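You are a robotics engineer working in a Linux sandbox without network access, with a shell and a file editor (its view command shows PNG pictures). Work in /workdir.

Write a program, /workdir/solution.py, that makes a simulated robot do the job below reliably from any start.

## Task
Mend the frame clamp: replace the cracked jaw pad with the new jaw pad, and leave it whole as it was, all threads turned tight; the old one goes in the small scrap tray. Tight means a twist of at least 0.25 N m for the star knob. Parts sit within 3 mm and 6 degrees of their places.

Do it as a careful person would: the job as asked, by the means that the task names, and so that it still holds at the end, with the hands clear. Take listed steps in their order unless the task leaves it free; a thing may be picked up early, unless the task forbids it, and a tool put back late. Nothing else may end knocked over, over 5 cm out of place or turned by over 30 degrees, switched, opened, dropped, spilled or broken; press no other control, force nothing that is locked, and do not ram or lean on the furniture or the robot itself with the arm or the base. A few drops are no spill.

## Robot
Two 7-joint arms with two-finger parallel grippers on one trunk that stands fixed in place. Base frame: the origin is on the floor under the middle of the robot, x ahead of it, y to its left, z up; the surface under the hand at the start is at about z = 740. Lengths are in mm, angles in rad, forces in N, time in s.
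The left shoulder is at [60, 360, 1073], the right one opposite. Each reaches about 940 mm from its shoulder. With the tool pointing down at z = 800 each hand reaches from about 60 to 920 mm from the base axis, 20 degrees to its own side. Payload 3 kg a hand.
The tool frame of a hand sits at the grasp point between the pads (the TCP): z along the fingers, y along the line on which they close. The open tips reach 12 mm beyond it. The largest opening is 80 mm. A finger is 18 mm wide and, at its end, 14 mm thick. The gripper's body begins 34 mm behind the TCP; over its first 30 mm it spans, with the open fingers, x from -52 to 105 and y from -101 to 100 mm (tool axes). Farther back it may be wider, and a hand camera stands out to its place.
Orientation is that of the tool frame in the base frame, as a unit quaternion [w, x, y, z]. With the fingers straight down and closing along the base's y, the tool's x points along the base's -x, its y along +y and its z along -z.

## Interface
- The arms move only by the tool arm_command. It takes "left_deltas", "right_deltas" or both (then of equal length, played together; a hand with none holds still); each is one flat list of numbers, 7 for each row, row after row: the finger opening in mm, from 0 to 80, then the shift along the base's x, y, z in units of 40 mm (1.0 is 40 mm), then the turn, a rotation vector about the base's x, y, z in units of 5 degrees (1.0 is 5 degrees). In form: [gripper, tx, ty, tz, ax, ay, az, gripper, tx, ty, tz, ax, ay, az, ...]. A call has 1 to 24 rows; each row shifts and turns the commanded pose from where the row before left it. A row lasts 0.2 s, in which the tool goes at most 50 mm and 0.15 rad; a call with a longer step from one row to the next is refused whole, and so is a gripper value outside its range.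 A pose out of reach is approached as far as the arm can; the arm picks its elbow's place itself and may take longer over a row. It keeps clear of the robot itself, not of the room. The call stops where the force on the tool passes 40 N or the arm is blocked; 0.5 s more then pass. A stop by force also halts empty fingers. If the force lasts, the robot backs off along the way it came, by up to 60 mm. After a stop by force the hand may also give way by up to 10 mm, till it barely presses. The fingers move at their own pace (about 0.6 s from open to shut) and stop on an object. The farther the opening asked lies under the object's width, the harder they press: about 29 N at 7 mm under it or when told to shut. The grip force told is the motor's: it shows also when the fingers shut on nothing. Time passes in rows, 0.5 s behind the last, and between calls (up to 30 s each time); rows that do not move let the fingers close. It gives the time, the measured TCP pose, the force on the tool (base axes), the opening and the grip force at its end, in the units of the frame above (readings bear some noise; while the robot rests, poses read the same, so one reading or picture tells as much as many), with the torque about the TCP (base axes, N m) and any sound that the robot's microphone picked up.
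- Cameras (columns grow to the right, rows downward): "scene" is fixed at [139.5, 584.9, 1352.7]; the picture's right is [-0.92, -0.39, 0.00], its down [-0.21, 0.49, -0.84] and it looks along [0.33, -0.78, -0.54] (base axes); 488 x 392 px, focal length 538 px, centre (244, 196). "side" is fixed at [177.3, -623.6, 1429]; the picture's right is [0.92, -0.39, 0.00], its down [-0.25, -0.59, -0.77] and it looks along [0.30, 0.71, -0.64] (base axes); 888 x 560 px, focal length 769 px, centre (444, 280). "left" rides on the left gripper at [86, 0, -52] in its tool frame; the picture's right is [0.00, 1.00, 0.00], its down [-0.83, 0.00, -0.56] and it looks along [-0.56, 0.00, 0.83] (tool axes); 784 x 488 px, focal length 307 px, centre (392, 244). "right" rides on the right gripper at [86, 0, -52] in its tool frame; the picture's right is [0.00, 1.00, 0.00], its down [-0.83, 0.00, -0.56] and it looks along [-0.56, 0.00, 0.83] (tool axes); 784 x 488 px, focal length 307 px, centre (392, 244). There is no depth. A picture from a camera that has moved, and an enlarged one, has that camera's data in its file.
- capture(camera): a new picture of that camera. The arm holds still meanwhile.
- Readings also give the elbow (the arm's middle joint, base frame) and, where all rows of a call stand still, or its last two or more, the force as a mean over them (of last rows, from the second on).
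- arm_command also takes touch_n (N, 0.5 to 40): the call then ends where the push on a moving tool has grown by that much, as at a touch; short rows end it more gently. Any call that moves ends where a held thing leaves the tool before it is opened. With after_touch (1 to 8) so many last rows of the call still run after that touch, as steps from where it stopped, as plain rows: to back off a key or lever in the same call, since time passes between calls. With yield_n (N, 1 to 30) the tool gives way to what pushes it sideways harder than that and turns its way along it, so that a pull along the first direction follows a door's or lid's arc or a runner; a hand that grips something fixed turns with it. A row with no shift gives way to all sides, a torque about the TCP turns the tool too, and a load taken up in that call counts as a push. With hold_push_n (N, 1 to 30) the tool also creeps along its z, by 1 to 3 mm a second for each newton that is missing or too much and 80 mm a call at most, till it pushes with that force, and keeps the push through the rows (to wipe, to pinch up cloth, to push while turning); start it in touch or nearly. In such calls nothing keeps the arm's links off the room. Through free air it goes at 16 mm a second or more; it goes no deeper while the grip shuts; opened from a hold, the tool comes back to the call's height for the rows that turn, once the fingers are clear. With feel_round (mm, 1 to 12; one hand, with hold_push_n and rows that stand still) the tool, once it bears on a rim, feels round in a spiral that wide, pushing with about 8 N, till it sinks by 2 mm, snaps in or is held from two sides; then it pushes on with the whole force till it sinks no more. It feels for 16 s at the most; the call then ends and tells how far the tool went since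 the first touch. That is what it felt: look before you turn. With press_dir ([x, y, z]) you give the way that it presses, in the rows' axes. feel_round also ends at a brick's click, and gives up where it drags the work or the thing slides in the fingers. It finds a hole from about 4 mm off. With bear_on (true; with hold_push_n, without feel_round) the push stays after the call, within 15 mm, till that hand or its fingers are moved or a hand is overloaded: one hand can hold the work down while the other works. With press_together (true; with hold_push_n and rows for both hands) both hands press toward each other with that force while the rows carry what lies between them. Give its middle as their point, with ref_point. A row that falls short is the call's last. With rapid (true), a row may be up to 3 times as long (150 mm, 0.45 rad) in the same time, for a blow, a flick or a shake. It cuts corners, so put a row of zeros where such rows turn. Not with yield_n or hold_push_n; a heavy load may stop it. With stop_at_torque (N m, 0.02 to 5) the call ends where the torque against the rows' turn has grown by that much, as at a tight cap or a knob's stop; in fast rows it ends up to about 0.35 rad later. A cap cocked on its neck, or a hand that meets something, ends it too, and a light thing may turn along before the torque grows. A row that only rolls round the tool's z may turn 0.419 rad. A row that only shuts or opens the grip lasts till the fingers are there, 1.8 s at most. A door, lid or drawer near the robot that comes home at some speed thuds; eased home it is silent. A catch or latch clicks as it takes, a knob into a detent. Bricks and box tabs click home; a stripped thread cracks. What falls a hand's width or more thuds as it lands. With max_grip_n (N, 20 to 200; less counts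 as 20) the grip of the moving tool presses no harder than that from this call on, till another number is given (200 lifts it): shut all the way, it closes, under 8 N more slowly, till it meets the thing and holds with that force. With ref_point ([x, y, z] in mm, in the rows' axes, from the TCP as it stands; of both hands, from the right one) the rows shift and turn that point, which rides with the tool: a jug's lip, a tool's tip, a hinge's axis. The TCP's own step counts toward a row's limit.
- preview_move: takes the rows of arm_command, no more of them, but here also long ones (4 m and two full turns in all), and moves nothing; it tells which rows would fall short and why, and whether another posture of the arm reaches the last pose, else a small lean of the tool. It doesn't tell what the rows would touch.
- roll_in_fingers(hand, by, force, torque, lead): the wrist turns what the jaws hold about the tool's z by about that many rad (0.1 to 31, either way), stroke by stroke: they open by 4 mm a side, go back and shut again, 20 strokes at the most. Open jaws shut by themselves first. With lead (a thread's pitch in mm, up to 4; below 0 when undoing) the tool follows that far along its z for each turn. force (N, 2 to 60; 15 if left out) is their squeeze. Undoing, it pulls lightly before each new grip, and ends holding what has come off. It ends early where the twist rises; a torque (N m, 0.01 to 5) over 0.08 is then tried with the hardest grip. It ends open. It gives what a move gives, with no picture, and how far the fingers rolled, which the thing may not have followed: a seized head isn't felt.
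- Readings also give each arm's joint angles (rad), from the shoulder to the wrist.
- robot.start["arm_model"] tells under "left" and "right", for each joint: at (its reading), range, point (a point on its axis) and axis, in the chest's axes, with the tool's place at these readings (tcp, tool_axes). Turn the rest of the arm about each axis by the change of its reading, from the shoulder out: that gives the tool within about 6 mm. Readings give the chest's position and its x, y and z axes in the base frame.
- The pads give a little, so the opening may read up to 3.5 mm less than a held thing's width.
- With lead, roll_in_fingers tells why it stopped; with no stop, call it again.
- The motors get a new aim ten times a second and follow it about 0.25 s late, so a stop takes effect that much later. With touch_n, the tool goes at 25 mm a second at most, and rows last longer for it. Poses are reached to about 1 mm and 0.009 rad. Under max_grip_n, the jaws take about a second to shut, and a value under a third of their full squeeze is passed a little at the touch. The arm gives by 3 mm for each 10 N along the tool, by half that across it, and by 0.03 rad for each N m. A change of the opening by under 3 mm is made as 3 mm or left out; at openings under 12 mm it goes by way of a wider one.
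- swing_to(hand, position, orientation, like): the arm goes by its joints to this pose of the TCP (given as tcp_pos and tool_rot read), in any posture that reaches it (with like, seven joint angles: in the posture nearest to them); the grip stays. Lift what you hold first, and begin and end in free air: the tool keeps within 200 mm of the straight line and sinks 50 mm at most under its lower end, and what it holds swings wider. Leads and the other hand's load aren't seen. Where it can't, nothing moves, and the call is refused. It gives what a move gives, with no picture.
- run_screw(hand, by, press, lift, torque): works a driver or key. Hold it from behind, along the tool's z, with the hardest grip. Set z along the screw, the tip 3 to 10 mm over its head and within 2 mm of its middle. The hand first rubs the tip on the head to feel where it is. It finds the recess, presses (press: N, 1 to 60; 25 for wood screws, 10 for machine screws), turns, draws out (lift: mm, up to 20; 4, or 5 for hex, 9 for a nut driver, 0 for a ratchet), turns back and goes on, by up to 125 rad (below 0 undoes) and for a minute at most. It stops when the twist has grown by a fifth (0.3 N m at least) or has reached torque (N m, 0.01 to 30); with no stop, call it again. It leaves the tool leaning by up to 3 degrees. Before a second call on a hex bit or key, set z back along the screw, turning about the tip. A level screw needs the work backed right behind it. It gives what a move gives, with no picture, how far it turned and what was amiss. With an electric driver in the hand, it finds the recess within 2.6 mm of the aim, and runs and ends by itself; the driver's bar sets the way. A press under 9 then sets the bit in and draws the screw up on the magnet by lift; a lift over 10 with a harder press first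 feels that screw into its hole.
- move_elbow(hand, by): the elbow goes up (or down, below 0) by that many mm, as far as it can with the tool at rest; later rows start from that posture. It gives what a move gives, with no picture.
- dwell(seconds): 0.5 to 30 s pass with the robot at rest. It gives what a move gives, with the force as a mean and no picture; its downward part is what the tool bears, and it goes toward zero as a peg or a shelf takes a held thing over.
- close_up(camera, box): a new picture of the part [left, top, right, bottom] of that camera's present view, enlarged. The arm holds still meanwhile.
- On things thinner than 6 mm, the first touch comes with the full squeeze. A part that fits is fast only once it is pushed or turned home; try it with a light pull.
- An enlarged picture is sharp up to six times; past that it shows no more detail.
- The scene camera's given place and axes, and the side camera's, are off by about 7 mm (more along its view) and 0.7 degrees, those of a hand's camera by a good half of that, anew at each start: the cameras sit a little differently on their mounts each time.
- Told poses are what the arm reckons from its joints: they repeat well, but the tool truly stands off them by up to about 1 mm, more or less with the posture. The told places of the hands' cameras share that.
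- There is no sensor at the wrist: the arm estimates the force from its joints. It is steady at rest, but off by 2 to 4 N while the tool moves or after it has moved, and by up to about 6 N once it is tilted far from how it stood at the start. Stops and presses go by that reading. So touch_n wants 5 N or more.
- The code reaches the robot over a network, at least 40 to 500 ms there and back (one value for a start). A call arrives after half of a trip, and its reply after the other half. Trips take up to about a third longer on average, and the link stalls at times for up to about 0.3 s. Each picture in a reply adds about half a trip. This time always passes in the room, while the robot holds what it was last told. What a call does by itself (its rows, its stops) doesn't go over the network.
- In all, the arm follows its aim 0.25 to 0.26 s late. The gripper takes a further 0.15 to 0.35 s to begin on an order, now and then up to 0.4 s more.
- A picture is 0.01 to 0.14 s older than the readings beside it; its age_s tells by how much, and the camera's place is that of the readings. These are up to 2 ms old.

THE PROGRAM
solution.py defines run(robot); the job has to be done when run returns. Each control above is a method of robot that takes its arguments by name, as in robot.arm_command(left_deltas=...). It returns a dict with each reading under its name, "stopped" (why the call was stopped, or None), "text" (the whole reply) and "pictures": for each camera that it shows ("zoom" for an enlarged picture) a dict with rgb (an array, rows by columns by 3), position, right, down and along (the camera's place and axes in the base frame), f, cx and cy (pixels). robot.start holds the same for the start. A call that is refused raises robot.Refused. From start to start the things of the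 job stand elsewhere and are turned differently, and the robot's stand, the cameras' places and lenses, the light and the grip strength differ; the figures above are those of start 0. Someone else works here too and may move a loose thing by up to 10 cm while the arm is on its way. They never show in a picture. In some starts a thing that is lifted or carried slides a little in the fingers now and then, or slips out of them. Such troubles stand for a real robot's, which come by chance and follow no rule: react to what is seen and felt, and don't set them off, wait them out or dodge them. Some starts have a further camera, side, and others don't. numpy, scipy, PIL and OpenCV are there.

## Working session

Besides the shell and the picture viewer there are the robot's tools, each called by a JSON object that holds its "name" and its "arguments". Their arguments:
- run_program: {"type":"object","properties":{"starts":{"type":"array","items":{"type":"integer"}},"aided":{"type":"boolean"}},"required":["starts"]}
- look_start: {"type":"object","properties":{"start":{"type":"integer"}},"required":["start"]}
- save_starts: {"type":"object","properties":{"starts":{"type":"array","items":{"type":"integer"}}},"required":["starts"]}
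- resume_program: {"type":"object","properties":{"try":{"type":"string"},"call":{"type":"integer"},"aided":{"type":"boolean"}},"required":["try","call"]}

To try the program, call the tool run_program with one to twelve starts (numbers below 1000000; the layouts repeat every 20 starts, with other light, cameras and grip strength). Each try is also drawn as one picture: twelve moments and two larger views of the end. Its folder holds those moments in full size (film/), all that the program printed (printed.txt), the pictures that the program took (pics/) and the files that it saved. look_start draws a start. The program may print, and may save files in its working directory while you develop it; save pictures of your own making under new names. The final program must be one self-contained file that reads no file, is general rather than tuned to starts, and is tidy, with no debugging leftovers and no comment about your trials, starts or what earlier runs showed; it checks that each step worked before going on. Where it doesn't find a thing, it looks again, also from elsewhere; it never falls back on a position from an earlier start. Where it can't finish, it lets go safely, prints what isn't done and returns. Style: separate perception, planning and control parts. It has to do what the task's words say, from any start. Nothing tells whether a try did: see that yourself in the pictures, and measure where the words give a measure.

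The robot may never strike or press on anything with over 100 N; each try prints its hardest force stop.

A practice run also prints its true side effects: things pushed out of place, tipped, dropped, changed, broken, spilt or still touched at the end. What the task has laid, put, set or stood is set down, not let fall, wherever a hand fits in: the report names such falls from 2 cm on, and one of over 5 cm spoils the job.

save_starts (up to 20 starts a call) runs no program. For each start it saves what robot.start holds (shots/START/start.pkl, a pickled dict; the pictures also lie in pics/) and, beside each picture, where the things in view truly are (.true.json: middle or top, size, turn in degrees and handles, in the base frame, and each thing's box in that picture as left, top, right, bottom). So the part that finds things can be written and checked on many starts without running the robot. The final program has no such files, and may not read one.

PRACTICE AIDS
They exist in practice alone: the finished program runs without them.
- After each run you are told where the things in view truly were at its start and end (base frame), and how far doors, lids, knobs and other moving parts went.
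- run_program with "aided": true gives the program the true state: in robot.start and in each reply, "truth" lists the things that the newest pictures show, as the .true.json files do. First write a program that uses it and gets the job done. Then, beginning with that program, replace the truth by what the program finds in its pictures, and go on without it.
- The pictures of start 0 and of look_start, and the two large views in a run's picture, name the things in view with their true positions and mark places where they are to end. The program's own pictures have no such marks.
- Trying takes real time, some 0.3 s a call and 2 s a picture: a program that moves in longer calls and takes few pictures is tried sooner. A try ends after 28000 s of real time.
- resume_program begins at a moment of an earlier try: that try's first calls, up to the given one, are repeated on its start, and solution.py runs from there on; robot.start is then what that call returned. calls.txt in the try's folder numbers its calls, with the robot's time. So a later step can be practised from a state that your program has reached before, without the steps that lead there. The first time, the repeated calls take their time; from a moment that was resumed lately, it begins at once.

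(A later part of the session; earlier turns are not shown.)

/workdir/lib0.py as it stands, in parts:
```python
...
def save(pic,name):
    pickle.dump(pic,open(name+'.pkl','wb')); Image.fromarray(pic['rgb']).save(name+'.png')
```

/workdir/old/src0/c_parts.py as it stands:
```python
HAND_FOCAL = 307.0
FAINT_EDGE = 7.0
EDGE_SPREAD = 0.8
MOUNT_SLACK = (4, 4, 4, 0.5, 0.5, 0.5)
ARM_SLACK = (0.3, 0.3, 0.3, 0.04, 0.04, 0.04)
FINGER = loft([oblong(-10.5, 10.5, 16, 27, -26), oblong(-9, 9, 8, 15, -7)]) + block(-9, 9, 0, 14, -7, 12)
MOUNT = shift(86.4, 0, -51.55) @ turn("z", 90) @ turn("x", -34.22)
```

View /workdir/v/chk57.png

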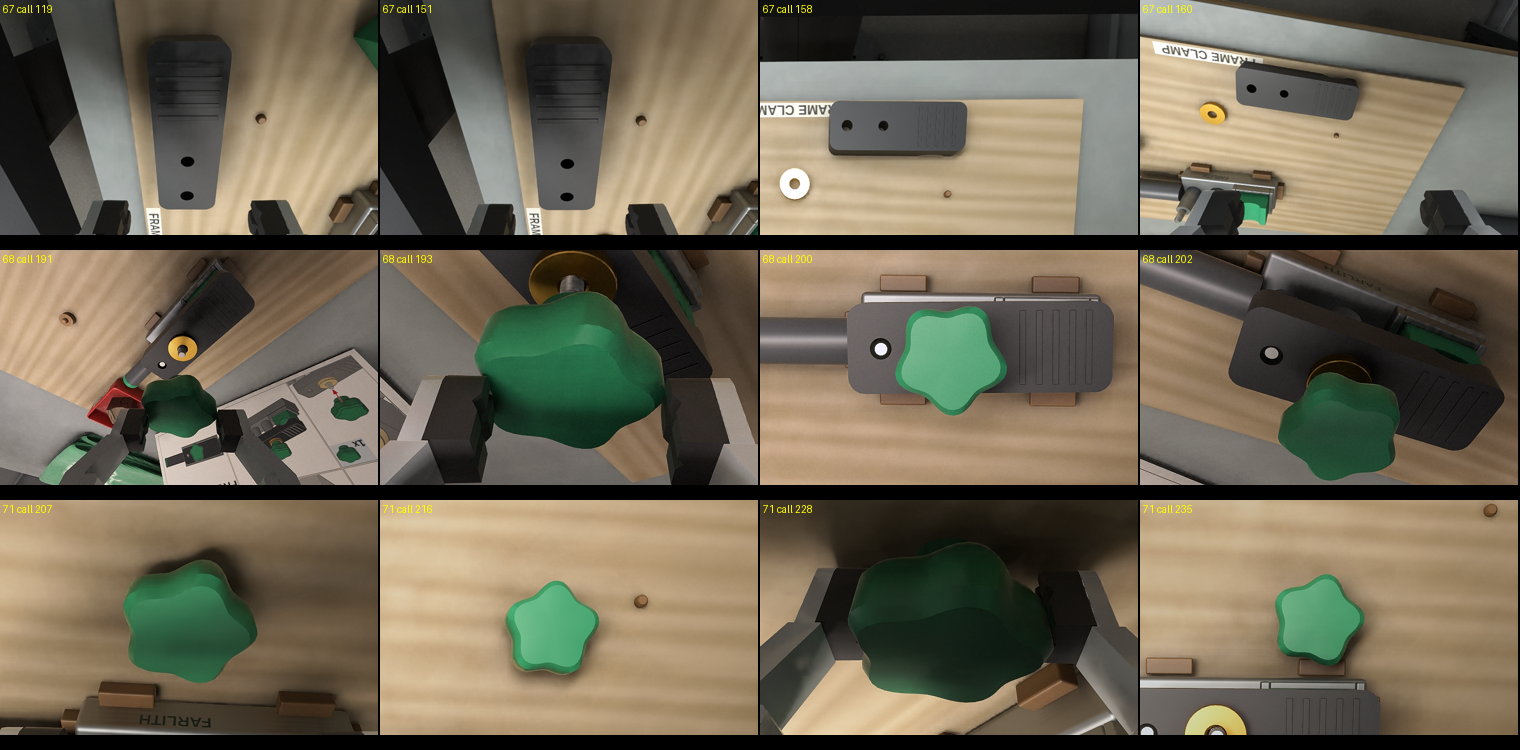

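{"name": "run_program", "arguments": {"starts": [76,77,78,79,80,81,82,83,84,85,86,87]}}

```text
start 76: the program ran to its end; ended at 462 s after 270 calls; force stops 0; side effects: none; picture: runs/058_start76/film.png
truly, at the start (base frame, mm): new jaw pad middle [517.0, 179.0, 764.0], turned -17.0 degrees; clamp upper jaw middle [590.0, 33.0, 810.0], turned -90.0 degrees; thrust washer middle [590.0, 19.0, 822.0], turned -90.0 degrees; star knob middle [589.0, 19.0, 839.0], turned -90.0 degrees; cracked jaw pad middle [590.0, 70.0, 784.0], turned -90.0 degrees; clamp scrap top [620.0, -185.0, 753.0], turned -90.0 degrees; small scrap tray middle [620.0, -185.0, 763.0], turned -90.0 degrees; clamp lower jaw middle [590.0, -3.0, 792.0], turned -90.0 degrees; frame clamp kit board middle [545.0, 20.0, 751.0], turned -90.0 degrees
truly, at the end (base frame, mm): new jaw pad middle [590.0, 71.0, 784.0], turned -91.0 degrees; clamp upper jaw middle [589.0, 34.0, 810.0], turned -90.0 degrees; thrust washer middle [590.0, 20.0, 822.0], turned -91.0 degrees; star knob middle [590.0, 18.0, 839.0], turned -4.0 degrees; cracked jaw pad middle [619.0, -183.0, 768.0], turned -45.0 degrees; clamp scrap top [620.0, -185.0, 753.0], turned -90.0 degrees
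The clamp is mended and the cracked pad is in the scrap tray.

start 77: the program ran to its end; ended at 446 s after 267 calls; force stops 0; side effects: none; picture: runs/058_start77/film.png
truly, at the start (base frame, mm): new jaw pad middle [511.0, -1.0, 764.0], turned 3.0 degrees; clamp upper jaw middle [590.0, -67.0, 810.0], turned -90.0 degrees; thrust washer middle [590.0, -81.0, 822.0], turned -90.0 degrees; star knob middle [589.0, -81.0, 839.0], turned -90.0 degrees; cracked jaw pad middle [590.0, -30.0, 784.0], turned -90.0 degrees; clamp scrap top [620.0, -285.0, 753.0], turned -90.0 degrees; small scrap tray middle [620.0, -285.0, 763.0], turned -90.0 degrees; clamp lower jaw middle [590.0, -103.0, 792.0], turned -90.0 degrees; frame clamp leaflet middle [882.0, -77.0, 873.0], turned -102.0 degrees; frame clamp kit board middle [545.0, -80.0, 751.0], turned -90.0 degrees
truly, at the end (base frame, mm): new jaw pad middle [591.0, -30.0, 784.0], turned -90.0 degrees; clamp upper jaw middle [590.0, -67.0, 810.0], turned -90.0 degrees; thrust washer middle [590.0, -82.0, 822.0], turned -90.0 degrees; star knob middle [590.0, -83.0, 839.0], turned -10.0 degrees; cracked jaw pad middle [619.0, -282.0, 768.0], turned -29.0 degrees; clamp scrap top [620.0, -285.0, 753.0], turned -90.0 degrees
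The clamp is mended and the cracked pad is in the scrap tray.

start 78: the program ran to its end; ended at 451 s after 278 calls; force stops 0; side effects: none; picture: runs/058_start78/film.png
truly, at the start (base frame, mm): new jaw pad middle [522.0, 157.0, 764.0], turned -134.0 degrees; clamp upper jaw middle [540.0, 33.0, 810.0], turned -90.0 degrees; thrust washer middle [540.0, 19.0, 822.0], turned -90.0 degrees; star knob middle [539.0, 19.0, 839.0], turned -90.0 degrees; cracked jaw pad middle [540.0, 70.0, 784.0], turned -90.0 degrees; clamp scrap top [570.0, -185.0, 753.0], turned -90.0 degrees; small scrap tray middle [570.0, -185.0, 763.0], turned -90.0 degrees; clamp lower jaw middle [540.0, -3.0, 792.0], turned -90.0 degrees; frame clamp leaflet middle [791.0, 51.0, 873.0], turned -91.0 degrees; frame clamp kit board middle [495.0, 20.0, 751.0], turned -90.0 degrees; green crew t-shirt middle [694.0, 559.0, 797.0], its own corners (two of the hem, then the upper outer ends) [[603.0, 595.0, 746.0], [642.0, 565.0, 745.0], [587.0, 470.0, 754.0], [605.0, 530.0, 745.0]], the middle of its top edge [732.0, 554.0, 841.0], 11% lying open; shirt basket middle [690.0, 560.0, 762.0], turned 90.0 degrees; folded green t-shirt middle [724.0, -494.0, 769.0], turned -89.0 degrees
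truly, at the end (base frame, mm): new jaw pad middle [540.0, 70.0, 784.0], turned -91.0 degrees; clamp upper jaw middle [539.0, 33.0, 810.0], turned -91.0 degrees; thrust washer middle [539.0, 19.0, 822.0], turned -105.0 degrees; star knob middle [540.0, 18.0, 839.0], turned -5.0 degrees; cracked jaw pad middle [572.0, -183.0, 768.0], turned -135.0 degrees; clamp scrap top [570.0, -185.0, 753.0], turned -90.0 degrees; green crew t-shirt middle [694.0, 559.0, 797.0], its own corners (two of the hem, then the upper outer ends) [[603.0, 595.0, 746.0], [642.0, 565.0, 745.0], [587.0, 470.0, 754.0], [605.0, 530.0, 745.0]], the middle of its top edge [732.0, 554.0, 841.0], 11% lying open
The clamp is mended and the cracked pad is in the scrap tray.

start 79: the program ran to its end; ended at 451 s after 294 calls; force stops 0; side effects: none; picture: runs/058_start79/film.png
truly, at the start (base frame, mm): new jaw pad middle [488.0, 169.0, 764.0], turned -56.0 degrees; clamp upper jaw middle [490.0, -17.0, 810.0], turned -90.0 degrees; thrust washer middle [490.0, -31.0, 822.0], turned -90.0 degrees; star knob middle [489.0, -31.0, 839.0], turned -90.0 degrees; cracked jaw pad middle [490.0, 20.0, 784.0], turned -90.0 degrees; clamp scrap top [520.0, -235.0, 753.0], turned -90.0 degrees; small scrap tray middle [520.0, -235.0, 763.0], turned -90.0 degrees; clamp lower jaw middle [490.0, -53.0, 792.0], turned -90.0 degrees; frame clamp leaflet middle [774.0, -83.0, 873.0], turned -88.0 degrees; green crew t-shirt middle [644.0, 509.0, 797.0], its own corners (two of the hem, then the upper outer ends) [[553.0, 545.0, 746.0], [592.0, 515.0, 745.0], [537.0, 420.0, 754.0], [555.0, 480.0, 745.0]], the middle of its top edge [682.0, 504.0, 841.0], 11% lying open;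 frame clamp kit board middle [445.0, -30.0, 751.0], turned -90.0 degrees; shirt basket middle [640.0, 510.0, 762.0], turned 90.0 degrees
truly, at the end (base frame, mm): new jaw pad middle [491.0, 19.0, 784.0], turned -91.0 degrees; clamp upper jaw middle [489.0, -17.0, 810.0], turned -90.0 degrees; thrust washer middle [490.0, -32.0, 822.0], turned -91.0 degrees; star knob middle [489.0, -32.0, 839.0], turned -20.0 degrees; cracked jaw pad middle [518.0, -234.0, 768.0], turned -135.0 degrees; clamp scrap top [520.0, -235.0, 753.0], turned -90.0 degrees; green crew t-shirt middle [644.0, 509.0, 797.0], its own corners (two of the hem, then the upper outer ends) [[553.0, 545.0, 746.0], [592.0, 515.0, 745.0], [537.0, 420.0, 754.0], [555.0, 480.0, 745.0]], the middle of its top edge [682.0, 504.0, 841.0], 11% lying open; shirt basket middle [640.0, 510.0, 762.0], turned 90.0 degrees; folded green t-shirt middle [674.0, -544.0, 769.0], turned -89.0 degrees; folded green t-shirt middle [691.0, -539.0, 749.0], turned -91.0 degrees; small scrap tray middle [520.0, -235.0, 763.0], turned -90.0 degrees
The clamp is mended and the cracked pad is in the scrap tray.

start 80: the program ran to its end; ended at 600 s after 348 calls; force stops 0; side effects: none; picture: runs/058_start80/film.png
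truly, at the start (base frame, mm): new jaw pad middle [386.0, 81.0, 764.0], turned -54.0 degrees; clamp upper jaw middle [490.0, -17.0, 810.0], turned -90.0 degrees; thrust washer middle [490.0, -31.0, 822.0], turned -90.0 degrees; star knob middle [489.0, -31.0, 839.0], turned -90.0 degrees; cracked jaw pad middle [490.0, 20.0, 784.0], turned -90.0 degrees; clamp scrap top [520.0, -235.0, 753.0], turned -90.0 degrees; small scrap tray middle [520.0, -235.0, 763.0], turned -90.0 degrees; clamp lower jaw middle [490.0, -53.0, 792.0], turned -90.0 degrees; frame clamp leaflet middle [777.0, -75.0, 873.0], turned -92.0 degrees; frame clamp kit board middle [445.0, -30.0, 751.0], turned -90.0 degrees; green crew t-shirt middle [644.0, 509.0, 797.0], its own corners (two of the hem, then the upper outer ends) [[552.0, 545.0, 746.0], [591.0, 515.0, 745.0], [536.0, 420.0, 754.0], [555.0, 480.0, 745.0]], the middle of its top edge [682.0, 504.0, 841.0], 11% lying open; folded green t-shirt middle [674.0, -544.0, 769.0], turned -89.0 degrees; folded green t-shirt middle [691.0, -539.0, 749.0], turned -91.0 degrees; shirt basket middle [640.0, 510.0, 762.0], turned 90.0 degrees
truly, at the end (base frame, mm): new jaw pad middle [491.0, 21.0, 784.0], turned -90.0 degrees; clamp upper jaw middle [491.0, -17.0, 810.0], turned -91.0 degrees; thrust washer middle [490.0, -31.0, 822.0], turned -18.0 degrees; star knob middle [489.0, -29.0, 839.0], turned -149.0 degrees; cracked jaw pad middle [521.0, -235.0, 768.0], turned -135.0 degrees; clamp scrap top [520.0, -235.0, 753.0], turned -90.0 degrees; green crew t-shirt middle [644.0, 509.0, 797.0], its own corners (two of the hem, then the upper outer ends) [[552.0, 545.0, 746.0], [591.0, 515.0, 745.0], [536.0, 420.0, 754.0], [555.0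, 480.0, 745.0]], the middle of its top edge [682.0, 504.0, 841.0], 11% lying open; shirt basket middle [640.0, 510.0, 762.0], turned 90.0 degrees; folded green t-shirt middle [674.0, -544.0, 769.0], turned -89.0 degrees; folded green t-shirt middle [691.0, -539.0, 749.0], turned -91.0 degrees; small scrap tray middle [520.0, -235.0, 763.0], turned -90.0 degrees
Trying again: the thrust washer slipped out.
The clamp is mended and the cracked pad is in the scrap tray.

start 81: the program ran to its end; ended at 444 s after 267 calls; force stops 0; side effects: none; picture: runs/058_start81/film.png
truly, at the start (base frame, mm): new jaw pad middle [392.0, 4.0, 764.0], turned 26.0 degrees; clamp upper jaw middle [490.0, -17.0, 810.0], turned -90.0 degrees; thrust washer middle [490.0, -31.0, 822.0], turned -90.0 degrees; star knob middle [489.0, -31.0, 839.0], turned -90.0 degrees; cracked jaw pad middle [490.0, 20.0, 784.0], turned -90.0 degrees; clamp scrap top [520.0, -235.0, 753.0], turned -90.0 degrees; small scrap tray middle [520.0, -235.0, 763.0], turned -90.0 degrees; frame clamp leaflet middle [743.0, 68.0, 873.0], turned -95.0 degrees; clamp lower jaw middle [490.0, -53.0, 792.0], turned -90.0 degrees; frame clamp kit board middle [445.0, -30.0, 751.0], turned -90.0 degrees; folded green t-shirt middle [674.0, -544.0, 769.0], turned -89.0 degrees; folded green t-shirt middle [691.0, -539.0, 749.0], turned -91.0 degrees; green crew t-shirt middle [644.0, 509.0, 797.0], its own corners (two of the hem, then the upper outer ends) [[552.0, 545.0, 746.0], [591.0, 515.0, 745.0], [536.0, 420.0, 754.0], [555.0, 480.0, 745.0]], the middle of its top edge [682.0, 504.0, 841.0], 11% lying open
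truly, at the end (base frame, mm): new jaw pad middle [491.0, 20.0, 784.0], turned 90.0 degrees; clamp upper jaw middle [490.0, -17.0, 810.0], turned -91.0 degrees; thrust washer middle [491.0, -31.0, 822.0], turned -16.0 degrees; star knob middle [490.0, -32.0, 839.0], turned -10.0 degrees; cracked jaw pad middle [522.0, -235.0, 768.0], turned -135.0 degrees; clamp scrap top [520.0, -235.0, 753.0], turned -90.0 degrees; green crew t-shirt middle [644.0, 509.0, 797.0], its own corners (two of the hem, then the upper outer ends) [[552.0, 545.0, 746.0], [591.0, 515.0, 745.0], [536.0, 420.0, 754.0], [555.0, 480.0, 745.0]], the middle of its top edge [682.0, 504.0, 841.0], 11% lying open; shirt basket middle [640.0, 510.0, 762.0], turned 90.0 degrees; folded green t-shirt middle [674.0, -544.0, 769.0], turned -89.0 degrees; folded green t-shirt middle [691.0, -539.0, 749.0], turned -91.0 degrees; small scrap tray middle [520.0, -235.0, 763.0], turned -90.0 degrees
The clamp is mended and the cracked pad is in the scrap tray.

start 82: the program ran to its end; ended at 449 s after 274 calls; force stops 0; side effects: none; picture: runs/058_start82/film.png
truly, at the start (base frame, mm): new jaw pad middle [497.0, 148.0, 764.0], turned 159.0 degrees; clamp upper jaw middle [590.0, -67.0, 810.0], turned -90.0 degrees; thrust washer middle [590.0, -81.0, 822.0], turned -90.0 degrees; star knob middle [589.0, -81.0, 839.0], turned -90.0 degrees; cracked jaw pad middle [590.0, -30.0, 784.0], turned -90.0 degrees; clamp scrap top [620.0, -285.0, 753.0], turned -90.0 degrees; small scrap tray middle [620.0, -285.0, 763.0], turned -90.0 degrees; clamp lower jaw middle [590.0, -103.0, 792.0], turned -90.0 degrees; folded green t-shirt middle [774.0, -594.0, 769.0], turned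 -89.0 degrees; frame clamp kit board middle [545.0, -80.0, 751.0], turned -90.0 degrees; folded green t-shirt middle [791.0, -589.0, 749.0], turned -91.0 degrees; frame clamp leaflet middle [882.0, -111.0, 873.0], turned -87.0 degrees; green crew t-shirt middle [744.0, 459.0, 797.0], its own corners (two of the hem, then the upper outer ends) [[652.0, 495.0, 746.0], [691.0, 465.0, 745.0], [636.0, 370.0, 754.0], [655.0, 430.0, 745.0]], the middle of its top edge [782.0, 454.0, 841.0], 11% lying open
truly, at the end (base frame, mm): new jaw pad middle [590.0, -29.0, 784.0], turned 90.0 degrees; clamp upper jaw middle [591.0, -67.0, 810.0], turned -91.0 degrees; thrust washer middle [591.0, -81.0, 822.0], turned -17.0 degrees; star knob middle [590.0, -82.0, 839.0], turned -4.0 degrees; cracked jaw pad middle [619.0, -285.0, 768.0], turned -30.0 degrees; clamp scrap top [620.0, -285.0, 753.0], turned -90.0 degrees
The clamp is mended and the cracked pad is in the scrap tray.

start 83: the program ran to its end; ended at 479 s after 269 calls; force stops 0; side effects: none; picture: runs/058_start83/film.png
truly, at the start (base frame, mm): new jaw pad middle [374.0, 173.0, 764.0], turned -135.0 degrees; clamp upper jaw middle [490.0, -17.0, 810.0], turned -90.0 degrees; thrust washer middle [490.0, -31.0, 822.0], turned -90.0 degrees; star knob middle [489.0, -31.0, 839.0], turned -90.0 degrees; cracked jaw pad middle [490.0, 20.0, 784.0], turned -90.0 degrees; clamp scrap top [520.0, -235.0, 753.0], turned -90.0 degrees; small scrap tray middle [520.0, -235.0, 763.0], turned -90.0 degrees; frame clamp leaflet middle [741.0, 18.0, 873.0], turned -93.0 degrees; clamp lower jaw middle [490.0, -53.0, 792.0], turned -90.0 degrees; frame clamp kit board middle [445.0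, -30.0, 751.0], turned -90.0 degrees; green crew t-shirt middle [644.0, 509.0, 797.0], its own corners (two of the hem, then the upper outer ends) [[552.0, 545.0, 746.0], [591.0, 515.0, 745.0], [536.0, 420.0, 754.0], [555.0, 480.0, 745.0]], the middle of its top edge [682.0, 504.0, 841.0], 11% lying open; folded green t-shirt middle [674.0, -544.0, 769.0], turned -89.0 degrees; shirt basket middle [640.0, 510.0, 762.0], turned 90.0 degrees; folded green t-shirt middle [691.0, -539.0, 749.0], turned -91.0 degrees
truly, at the end (base frame, mm): new jaw pad middle [491.0, 21.0, 784.0], turned -90.0 degrees; clamp upper jaw middle [490.0, -17.0, 810.0], turned -91.0 degrees; thrust washer middle [490.0, -31.0, 822.0], turned -89.0 degrees; star knob middle [489.0, -32.0, 839.0], turned -12.0 degrees; cracked jaw pad middle [521.0, -234.0, 768.0], turned -135.0 degrees; clamp scrap top [520.0, -235.0, 753.0], turned -90.0 degrees; green crew t-shirt middle [644.0, 509.0, 797.0], its own corners (two of the hem, then the upper outer ends) [[552.0, 545.0, 746.0], [591.0, 515.0, 745.0], [536.0, 420.0, 754.0], [555.0, 480.0, 745.0]], the middle of its top edge [682.0, 504.0, 841.0], 11% lying open; shirt basket middle [640.0, 510.0, 762.0], turned 90.0 degrees; folded green t-shirt middle [674.0, -544.0, 769.0], turned -89.0 degrees; folded green t-shirt middle [691.0, -539.0, 749.0], turned -91.0 degrees; small scrap tray middle [520.0, -235.0, 763.0], turned -90.0 degrees
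The clamp is mended and the cracked pad is in the scrap tray.

start 84: the program ran to its end; ended at 486 s after 307 calls; force stops 0; side effects: none; picture: runs/058_start84/film.png
truly, at the start (base frame, mm): new jaw pad middle [475.0, 110.0, 764.0], turned 75.0 degrees; clamp upper jaw middle [540.0, 133.0, 810.0], turned -90.0 degrees; thrust washer middle [540.0, 119.0, 822.0], turned -90.0 degrees; star knob middle [538.0, 119.0, 839.0], turned -90.0 degrees; cracked jaw pad middle [540.0, 170.0, 784.0], turned -90.0 degrees; clamp scrap top [570.0, -85.0, 753.0], turned -90.0 degrees; small scrap tray middle [570.0, -85.0, 763.0], turned -90.0 degrees; frame clamp leaflet middle [813.0, 40.0, 873.0], turned -91.0 degrees; folded green t-shirt middle [724.0, -394.0, 769.0], turned -89.0 degrees; clamp lower jaw middle [540.0, 97.0, 792.0], turned -90.0 degrees; folded green t-shirt middle [741.0, -389.0, 749.0], turned -91.0 degrees; frame clamp kit board middle [495.0, 120.0, 751.0], turned -90.0 degrees
truly, at the end (base frame, mm): new jaw pad middle [541.0, 170.0, 784.0], turned 89.0 degrees; clamp upper jaw middle [539.0, 133.0, 810.0], turned -91.0 degrees; thrust washer middle [539.0, 118.0, 822.0], turned -95.0 degrees; star knob middle [541.0, 117.0, 839.0], turned 35.0 degrees; cracked jaw pad middle [568.0, -83.0, 768.0], turned -44.0 degrees; clamp scrap top [570.0, -85.0, 753.0], turned -90.0 degrees; green crew t-shirt middle [694.0, 659.0, 797.0], its own corners (two of the hem, then the upper outer ends) [[602.0, 695.0, 746.0], [641.0, 665.0, 745.0], [586.0, 570.0, 754.0], [605.0, 630.0, 745.0]], the middle of its top edge [732.0, 654.0, 841.0], 11% lying open
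The clamp is mended and the cracked pad is in the scrap tray.

start 85: the program ran to its end; ended at 460 s after 270 calls; force stops 0; side effects: none; picture: runs/058_start85/film.png
truly, at the start (base frame, mm): new jaw pad middle [491.0, 168.0, 764.0], turned -61.0 degrees; clamp upper jaw middle [540.0, 33.0, 810.0], turned -90.0 degrees; thrust washer middle [540.0, 19.0, 822.0], turned -90.0 degrees; star knob middle [539.0, 19.0, 839.0], turned -90.0 degrees; cracked jaw pad middle [540.0, 70.0, 784.0], turned -90.0 degrees; clamp scrap top [570.0, -185.0, 753.0], turned -90.0 degrees; small scrap tray middle [570.0, -185.0, 763.0], turned -90.0 degrees; clamp lower jaw middle [540.0, -3.0, 792.0], turned -90.0 degrees; frame clamp leaflet middle [795.0, 115.0, 873.0], turned -85.0 degrees; frame clamp kit board middle [495.0, 20.0, 751.0], turned -90.0 degrees; folded green t-shirt middle [724.0, -494.0, 769.0], turned -89.0 degrees; folded green t-shirt middle [741.0, -489.0, 749.0], turned -91.0 degrees
truly, at the end (base frame, mm): new jaw pad middle [540.0, 70.0, 784.0], turned -90.0 degrees; clamp upper jaw middle [540.0, 32.0, 810.0], turned -90.0 degrees; thrust washer middle [541.0, 18.0, 822.0], turned -91.0 degrees; star knob middle [540.0, 17.0, 839.0], turned -9.0 degrees; cracked jaw pad middle [571.0, -183.0, 768.0], turned -135.0 degrees; clamp scrap top [570.0, -185.0, 753.0], turned -90.0 degrees; green crew t-shirt middle [694.0, 559.0, 797.0], its own corners (two of the hem, then the upper outer ends) [[602.0, 595.0, 746.0], [641.0, 565.0, 745.0], [586.0, 470.0, 754.0], [605.0, 530.0, 745.0]], the middle of its top edge [732.0, 554.0, 841.0], 11% lying open
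The clamp is mended and the cracked pad is in the scrap tray.

start 86: the program ran to its end; ended at 464 s after 267 calls; force stops 0; side effects: none; picture: runs/058_start86/film.png
truly, at the start (base frame, mm): new jaw pad middle [492.0, 177.0, 764.0], turned -52.0 degrees; clamp upper jaw middle [490.0, -67.0, 810.0], turned -90.0 degrees; thrust washer middle [490.0, -81.0, 822.0], turned -90.0 degrees; star knob middle [489.0, -81.0, 839.0], turned -90.0 degrees; cracked jaw pad middle [490.0, -30.0, 784.0], turned -90.0 degrees; clamp scrap top [520.0, -285.0, 753.0], turned -90.0 degrees; small scrap tray middle [520.0, -285.0, 763.0], turned -90.0 degrees; clamp lower jaw middle [490.0, -103.0, 792.0], turned -90.0 degrees; folded green t-shirt middle [674.0, -594.0, 769.0], turned -89.0 degrees; frame clamp kit board middle [445.0, -80.0, 751.0], turned -90.0 degrees; folded green t-shirt middle [691.0, -589.0, 749.0], turned -91.0 degrees; frame clamp leaflet middle [770.0, -31.0, 873.0], turned -88.0 degrees
truly, at the end (base frame, mm): new jaw pad middle [491.0, -30.0, 784.0], turned -90.0 degrees; clamp upper jaw middle [491.0, -67.0, 810.0], turned -91.0 degrees; thrust washer middle [490.0, -81.0, 822.0], turned -89.0 degrees; star knob middle [489.0, -82.0, 839.0], turned -22.0 degrees; cracked jaw pad middle [516.0, -286.0, 768.0], turned -30.0 degrees; clamp scrap top [520.0, -285.0, 753.0], turned -90.0 degrees; green crew t-shirt middle [644.0, 459.0, 797.0], its own corners (two of the hem, then the upper outer ends) [[552.0, 495.0, 746.0], [591.0, 465.0, 745.0], [536.0, 370.0, 754.0], [555.0, 430.0, 745.0]], the middle of its top edge [682.0, 454.0, 841.0], 11% lying open; small scrap tray middle [520.0, -285.0, 763.0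], turned -90.0 degrees; shirt basket middle [640.0, 460.0, 762.0], turned 90.0 degrees; folded green t-shirt middle [674.0, -594.0, 769.0], turned -89.0 degrees; folded green t-shirt middle [691.0, -589.0, 749.0], turned -91.0 degrees
The clamp is mended and the cracked pad is in the scrap tray.

start 87: the program ran to its end; ended at 502 s after 266 calls; force stops 0; side effects: none; picture: runs/058_start87/film.png
truly, at the start (base frame, mm): new jaw pad middle [441.0, 174.0, 764.0], turned 139.0 degrees; clamp upper jaw middle [490.0, -17.0, 810.0], turned -90.0 degrees; thrust washer middle [490.0, -31.0, 822.0], turned -90.0 degrees; star knob middle [489.0, -31.0, 839.0], turned -90.0 degrees; cracked jaw pad middle [490.0, 20.0, 784.0], turned -90.0 degrees; clamp scrap top [520.0, -235.0, 753.0], turned -90.0 degrees; small scrap tray middle [520.0, -235.0, 763.0], turned -90.0 degrees; clamp lower jaw middle [490.0, -53.0, 792.0], turned -90.0 degrees; frame clamp kit board middle [445.0, -30.0, 751.0], turned -90.0 degrees; frame clamp leaflet middle [789.0, -5.0, 873.0], turned -88.0 degrees
truly, at the end (base frame, mm): new jaw pad middle [490.0, 19.0, 784.0], turned 90.0 degrees; clamp upper jaw middle [489.0, -18.0, 810.0], turned -90.0 degrees; thrust washer middle [490.0, -33.0, 822.0], turned -90.0 degrees; star knob middle [490.0, -33.0, 839.0], turned -12.0 degrees; cracked jaw pad middle [520.0, -234.0, 768.0], turned -134.0 degrees; clamp scrap top [520.0, -235.0, 753.0], turned -90.0 degrees; green crew t-shirt middle [644.0, 509.0, 797.0], its own corners (two of the hem, then the upper outer ends) [[552.0, 545.0, 746.0], [591.0, 515.0, 745.0], [536.0, 420.0, 754.0], [555.0, 480.0, 745.0]], the middle of its top edge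 [682.0, 504.0, 841.0], 11% lying open; shirt basket middle [640.0, 510.0, 762.0], turned 90.0 degrees; folded green t-shirt middle [674.0, -544.0, 769.0], turned -89.0 degrees; folded green t-shirt middle [691.0, -539.0, 749.0], turned -91.0 degrees; small scrap tray middle [520.0, -235.0, 763.0], turned -90.0 degrees
The clamp is mended and the cracked pad is in the scrap tray.
```

```bash
cd /workdir && awk '{d=$2-p; p=$2; if (NR>180) printf "%s:%s%.1f ", $1, substr($4,1,2), d}' runs/058_start80/calls.txt; echo; grep -n -i "symmetr\|folds\|def pad_\|PAD" src/b_models.py src/c_parts.py | head -30
python3 - <<'E'
from PIL import Image, ImageDraw
import glob
def pics(run):
    fs=sorted(f for f in glob.glob(f'runs/{run}/pics/*.png') if not f.split('/')[-1].startswith('000'))
    calls=[l.split() for l in open(f'runs/{run}/calls.txt') if l.split()[-1] in('capture','close_up')]
    z=[f for f in fs if 'zoom' in f]; cz=[int(c[0]) for c in calls if c[-1]=='close_up']
    return dict(zip(cz,z))
W=Image.new('RGB',(4*400,4*260))
k=0
for run,cs in [('058_start85',[135,139,144,149]),('058_start87',[135,139,144,149]),('058_start82',[135,139,144,149]),('058_start80',None)]:
    d=pics(run); keys=sorted(d)
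    cs=[min(keys,key=lambda x:abs(x-c)) for c in cs] if cs else keys[-5:-2]+keys[-1:]
    for c in cs:
        im=Image.open(d[c]).convert('RGB'); im.thumbnail((398,258)); ImageDraw.Draw(im).text((3,3),f'{run[-2:]} call {c}',fill=(255,255,0)); W.paste(im,(k%4*400,k//4*260)); k+=1
W.save('v/chk58.png')
E
```

```text
181:ar1.9 182:ar1.6 183:cl0.2 184:ar1.6 185:ar3.7 186:ar1.2 187:ar1.3 188:cl0.2 189:ar1.8 190:cl0.2 191:ar1.0 192:ar3.9 193:ar1.3 194:cl0.1 195:ar2.0 196:ar2.9 197:cl0.2 198:ar1.9 199:cl0.2 200:ar1.2 201:ar3.3 202:ar1.2 203:ar1.3 204:cl0.1 205:ar1.9 206:cl0.2 207:ar1.0 208:ar3.9 209:ar1.2 210:cl0.2 211:ar1.9 212:ar1.8 213:cl0.1 214:ar1.6 215:cl0.2 216:ar1.2 217:ar5.5 218:ar1.3 219:ar1.0 220:ar1.3 221:cl0.1 222:ar3.5 223:cl0.1 224:ar1.2 225:ar3.8 226:ar1.3 227:cl0.1 228:ar2.0 229:ar1.1 230:ar1.4 231:ar5.5 232:ar1.3 233:ca0.1 234:cl0.4 235:ar3.5 236:cl0.2 237:ar3.4 238:cl0.1 239:ar3.4 240:cl0.1 241:ar6.6 242:cl0.1 243:ar1.1 244:ar3.9 245:ar1.1 246:cl0.2 247:ar1.9 248:ar3.2 249:cl0.1 250:ar1.8 251:cl0.2 252:ar1.2 253:ar4.2 254:ar1.3 255:ar1.3 256:cl0.1 257:ar2.2 258:cl0.2 259:ar1.3 260:ar3.9 261:ar1.3 262:cl0.1 263:ar2.0 264:ar1.9 265:cl0.1 266:ar5.0 267:cl0.2 268:ar1.2 269:ar2.3 270:ar0.9 271:ar4.5 272:ar0.9 273:ar1.2 274:ar1.3 275:ar1.2 276:ar3.1 277:cl0.1 278:ar1.2 279:ar1.2 280:ar3.1 281:ar1.6 282:ar3.1 283:cl0.1 284:ar1.0 285:ar1.3 286:ar3.0 287:ar1.9 288:ar3.1 289:cl0.1 290:ar1.0 291:ar1.4 292:ar3.1 293:ar1.3 294:ar3.0 295:cl0.2 296:ar1.0 297:ar1.4 298:ar3.1 299:ar1.2 300:ar3.1 301:cl0.1 302:ar1.0 303:ar1.3 304:ar4.7 305:ar1.2 306:ar3.1 307:cl0.2 308:ar0.9 309:ar1.2 310:ar8.7 311:ar4.3 312:ar1.2 313:ar3.1 314:cl0.2 315:ar0.9 316:ar1.5 317:ar5.5 318:ar6.0 319:ar2.0 320:ar3.1 321:cl0.1 322:ar0.9 323:ar1.3 324:ar5.5 325:ar4.2 326:ar1.3 327:ar3.1 328:cl0.1 329:ar1.0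 330:ar1.2 331:ar1.9 332:ar1.3 333:ar1.2 334:cl0.1 335:ar1.0 336:ar1.4 337:ar1.3 338:ar1.3 339:ar1.3 340:ar1.2 341:ar1.3 342:ar1.2 343:cl0.2 344:ar2.3 345:cl0.2 346:cl0.4 347:ar1.4 348:ar4.4 
src/c_parts.py:12:    """The edges of the finger pads that the hand's camera sees best."""
src/c_parts.py:37:# The kit. A shape's origin is under its middle or its bolt hole; x runs from the stud to the pad.
src/c_parts.py:85:def pad_design():
src/c_parts.py:135:PAD, UPPER_JAW, WASHER, KNOB = pad_design(), upper_jaw_design(), washer_design(), knob_design()
```

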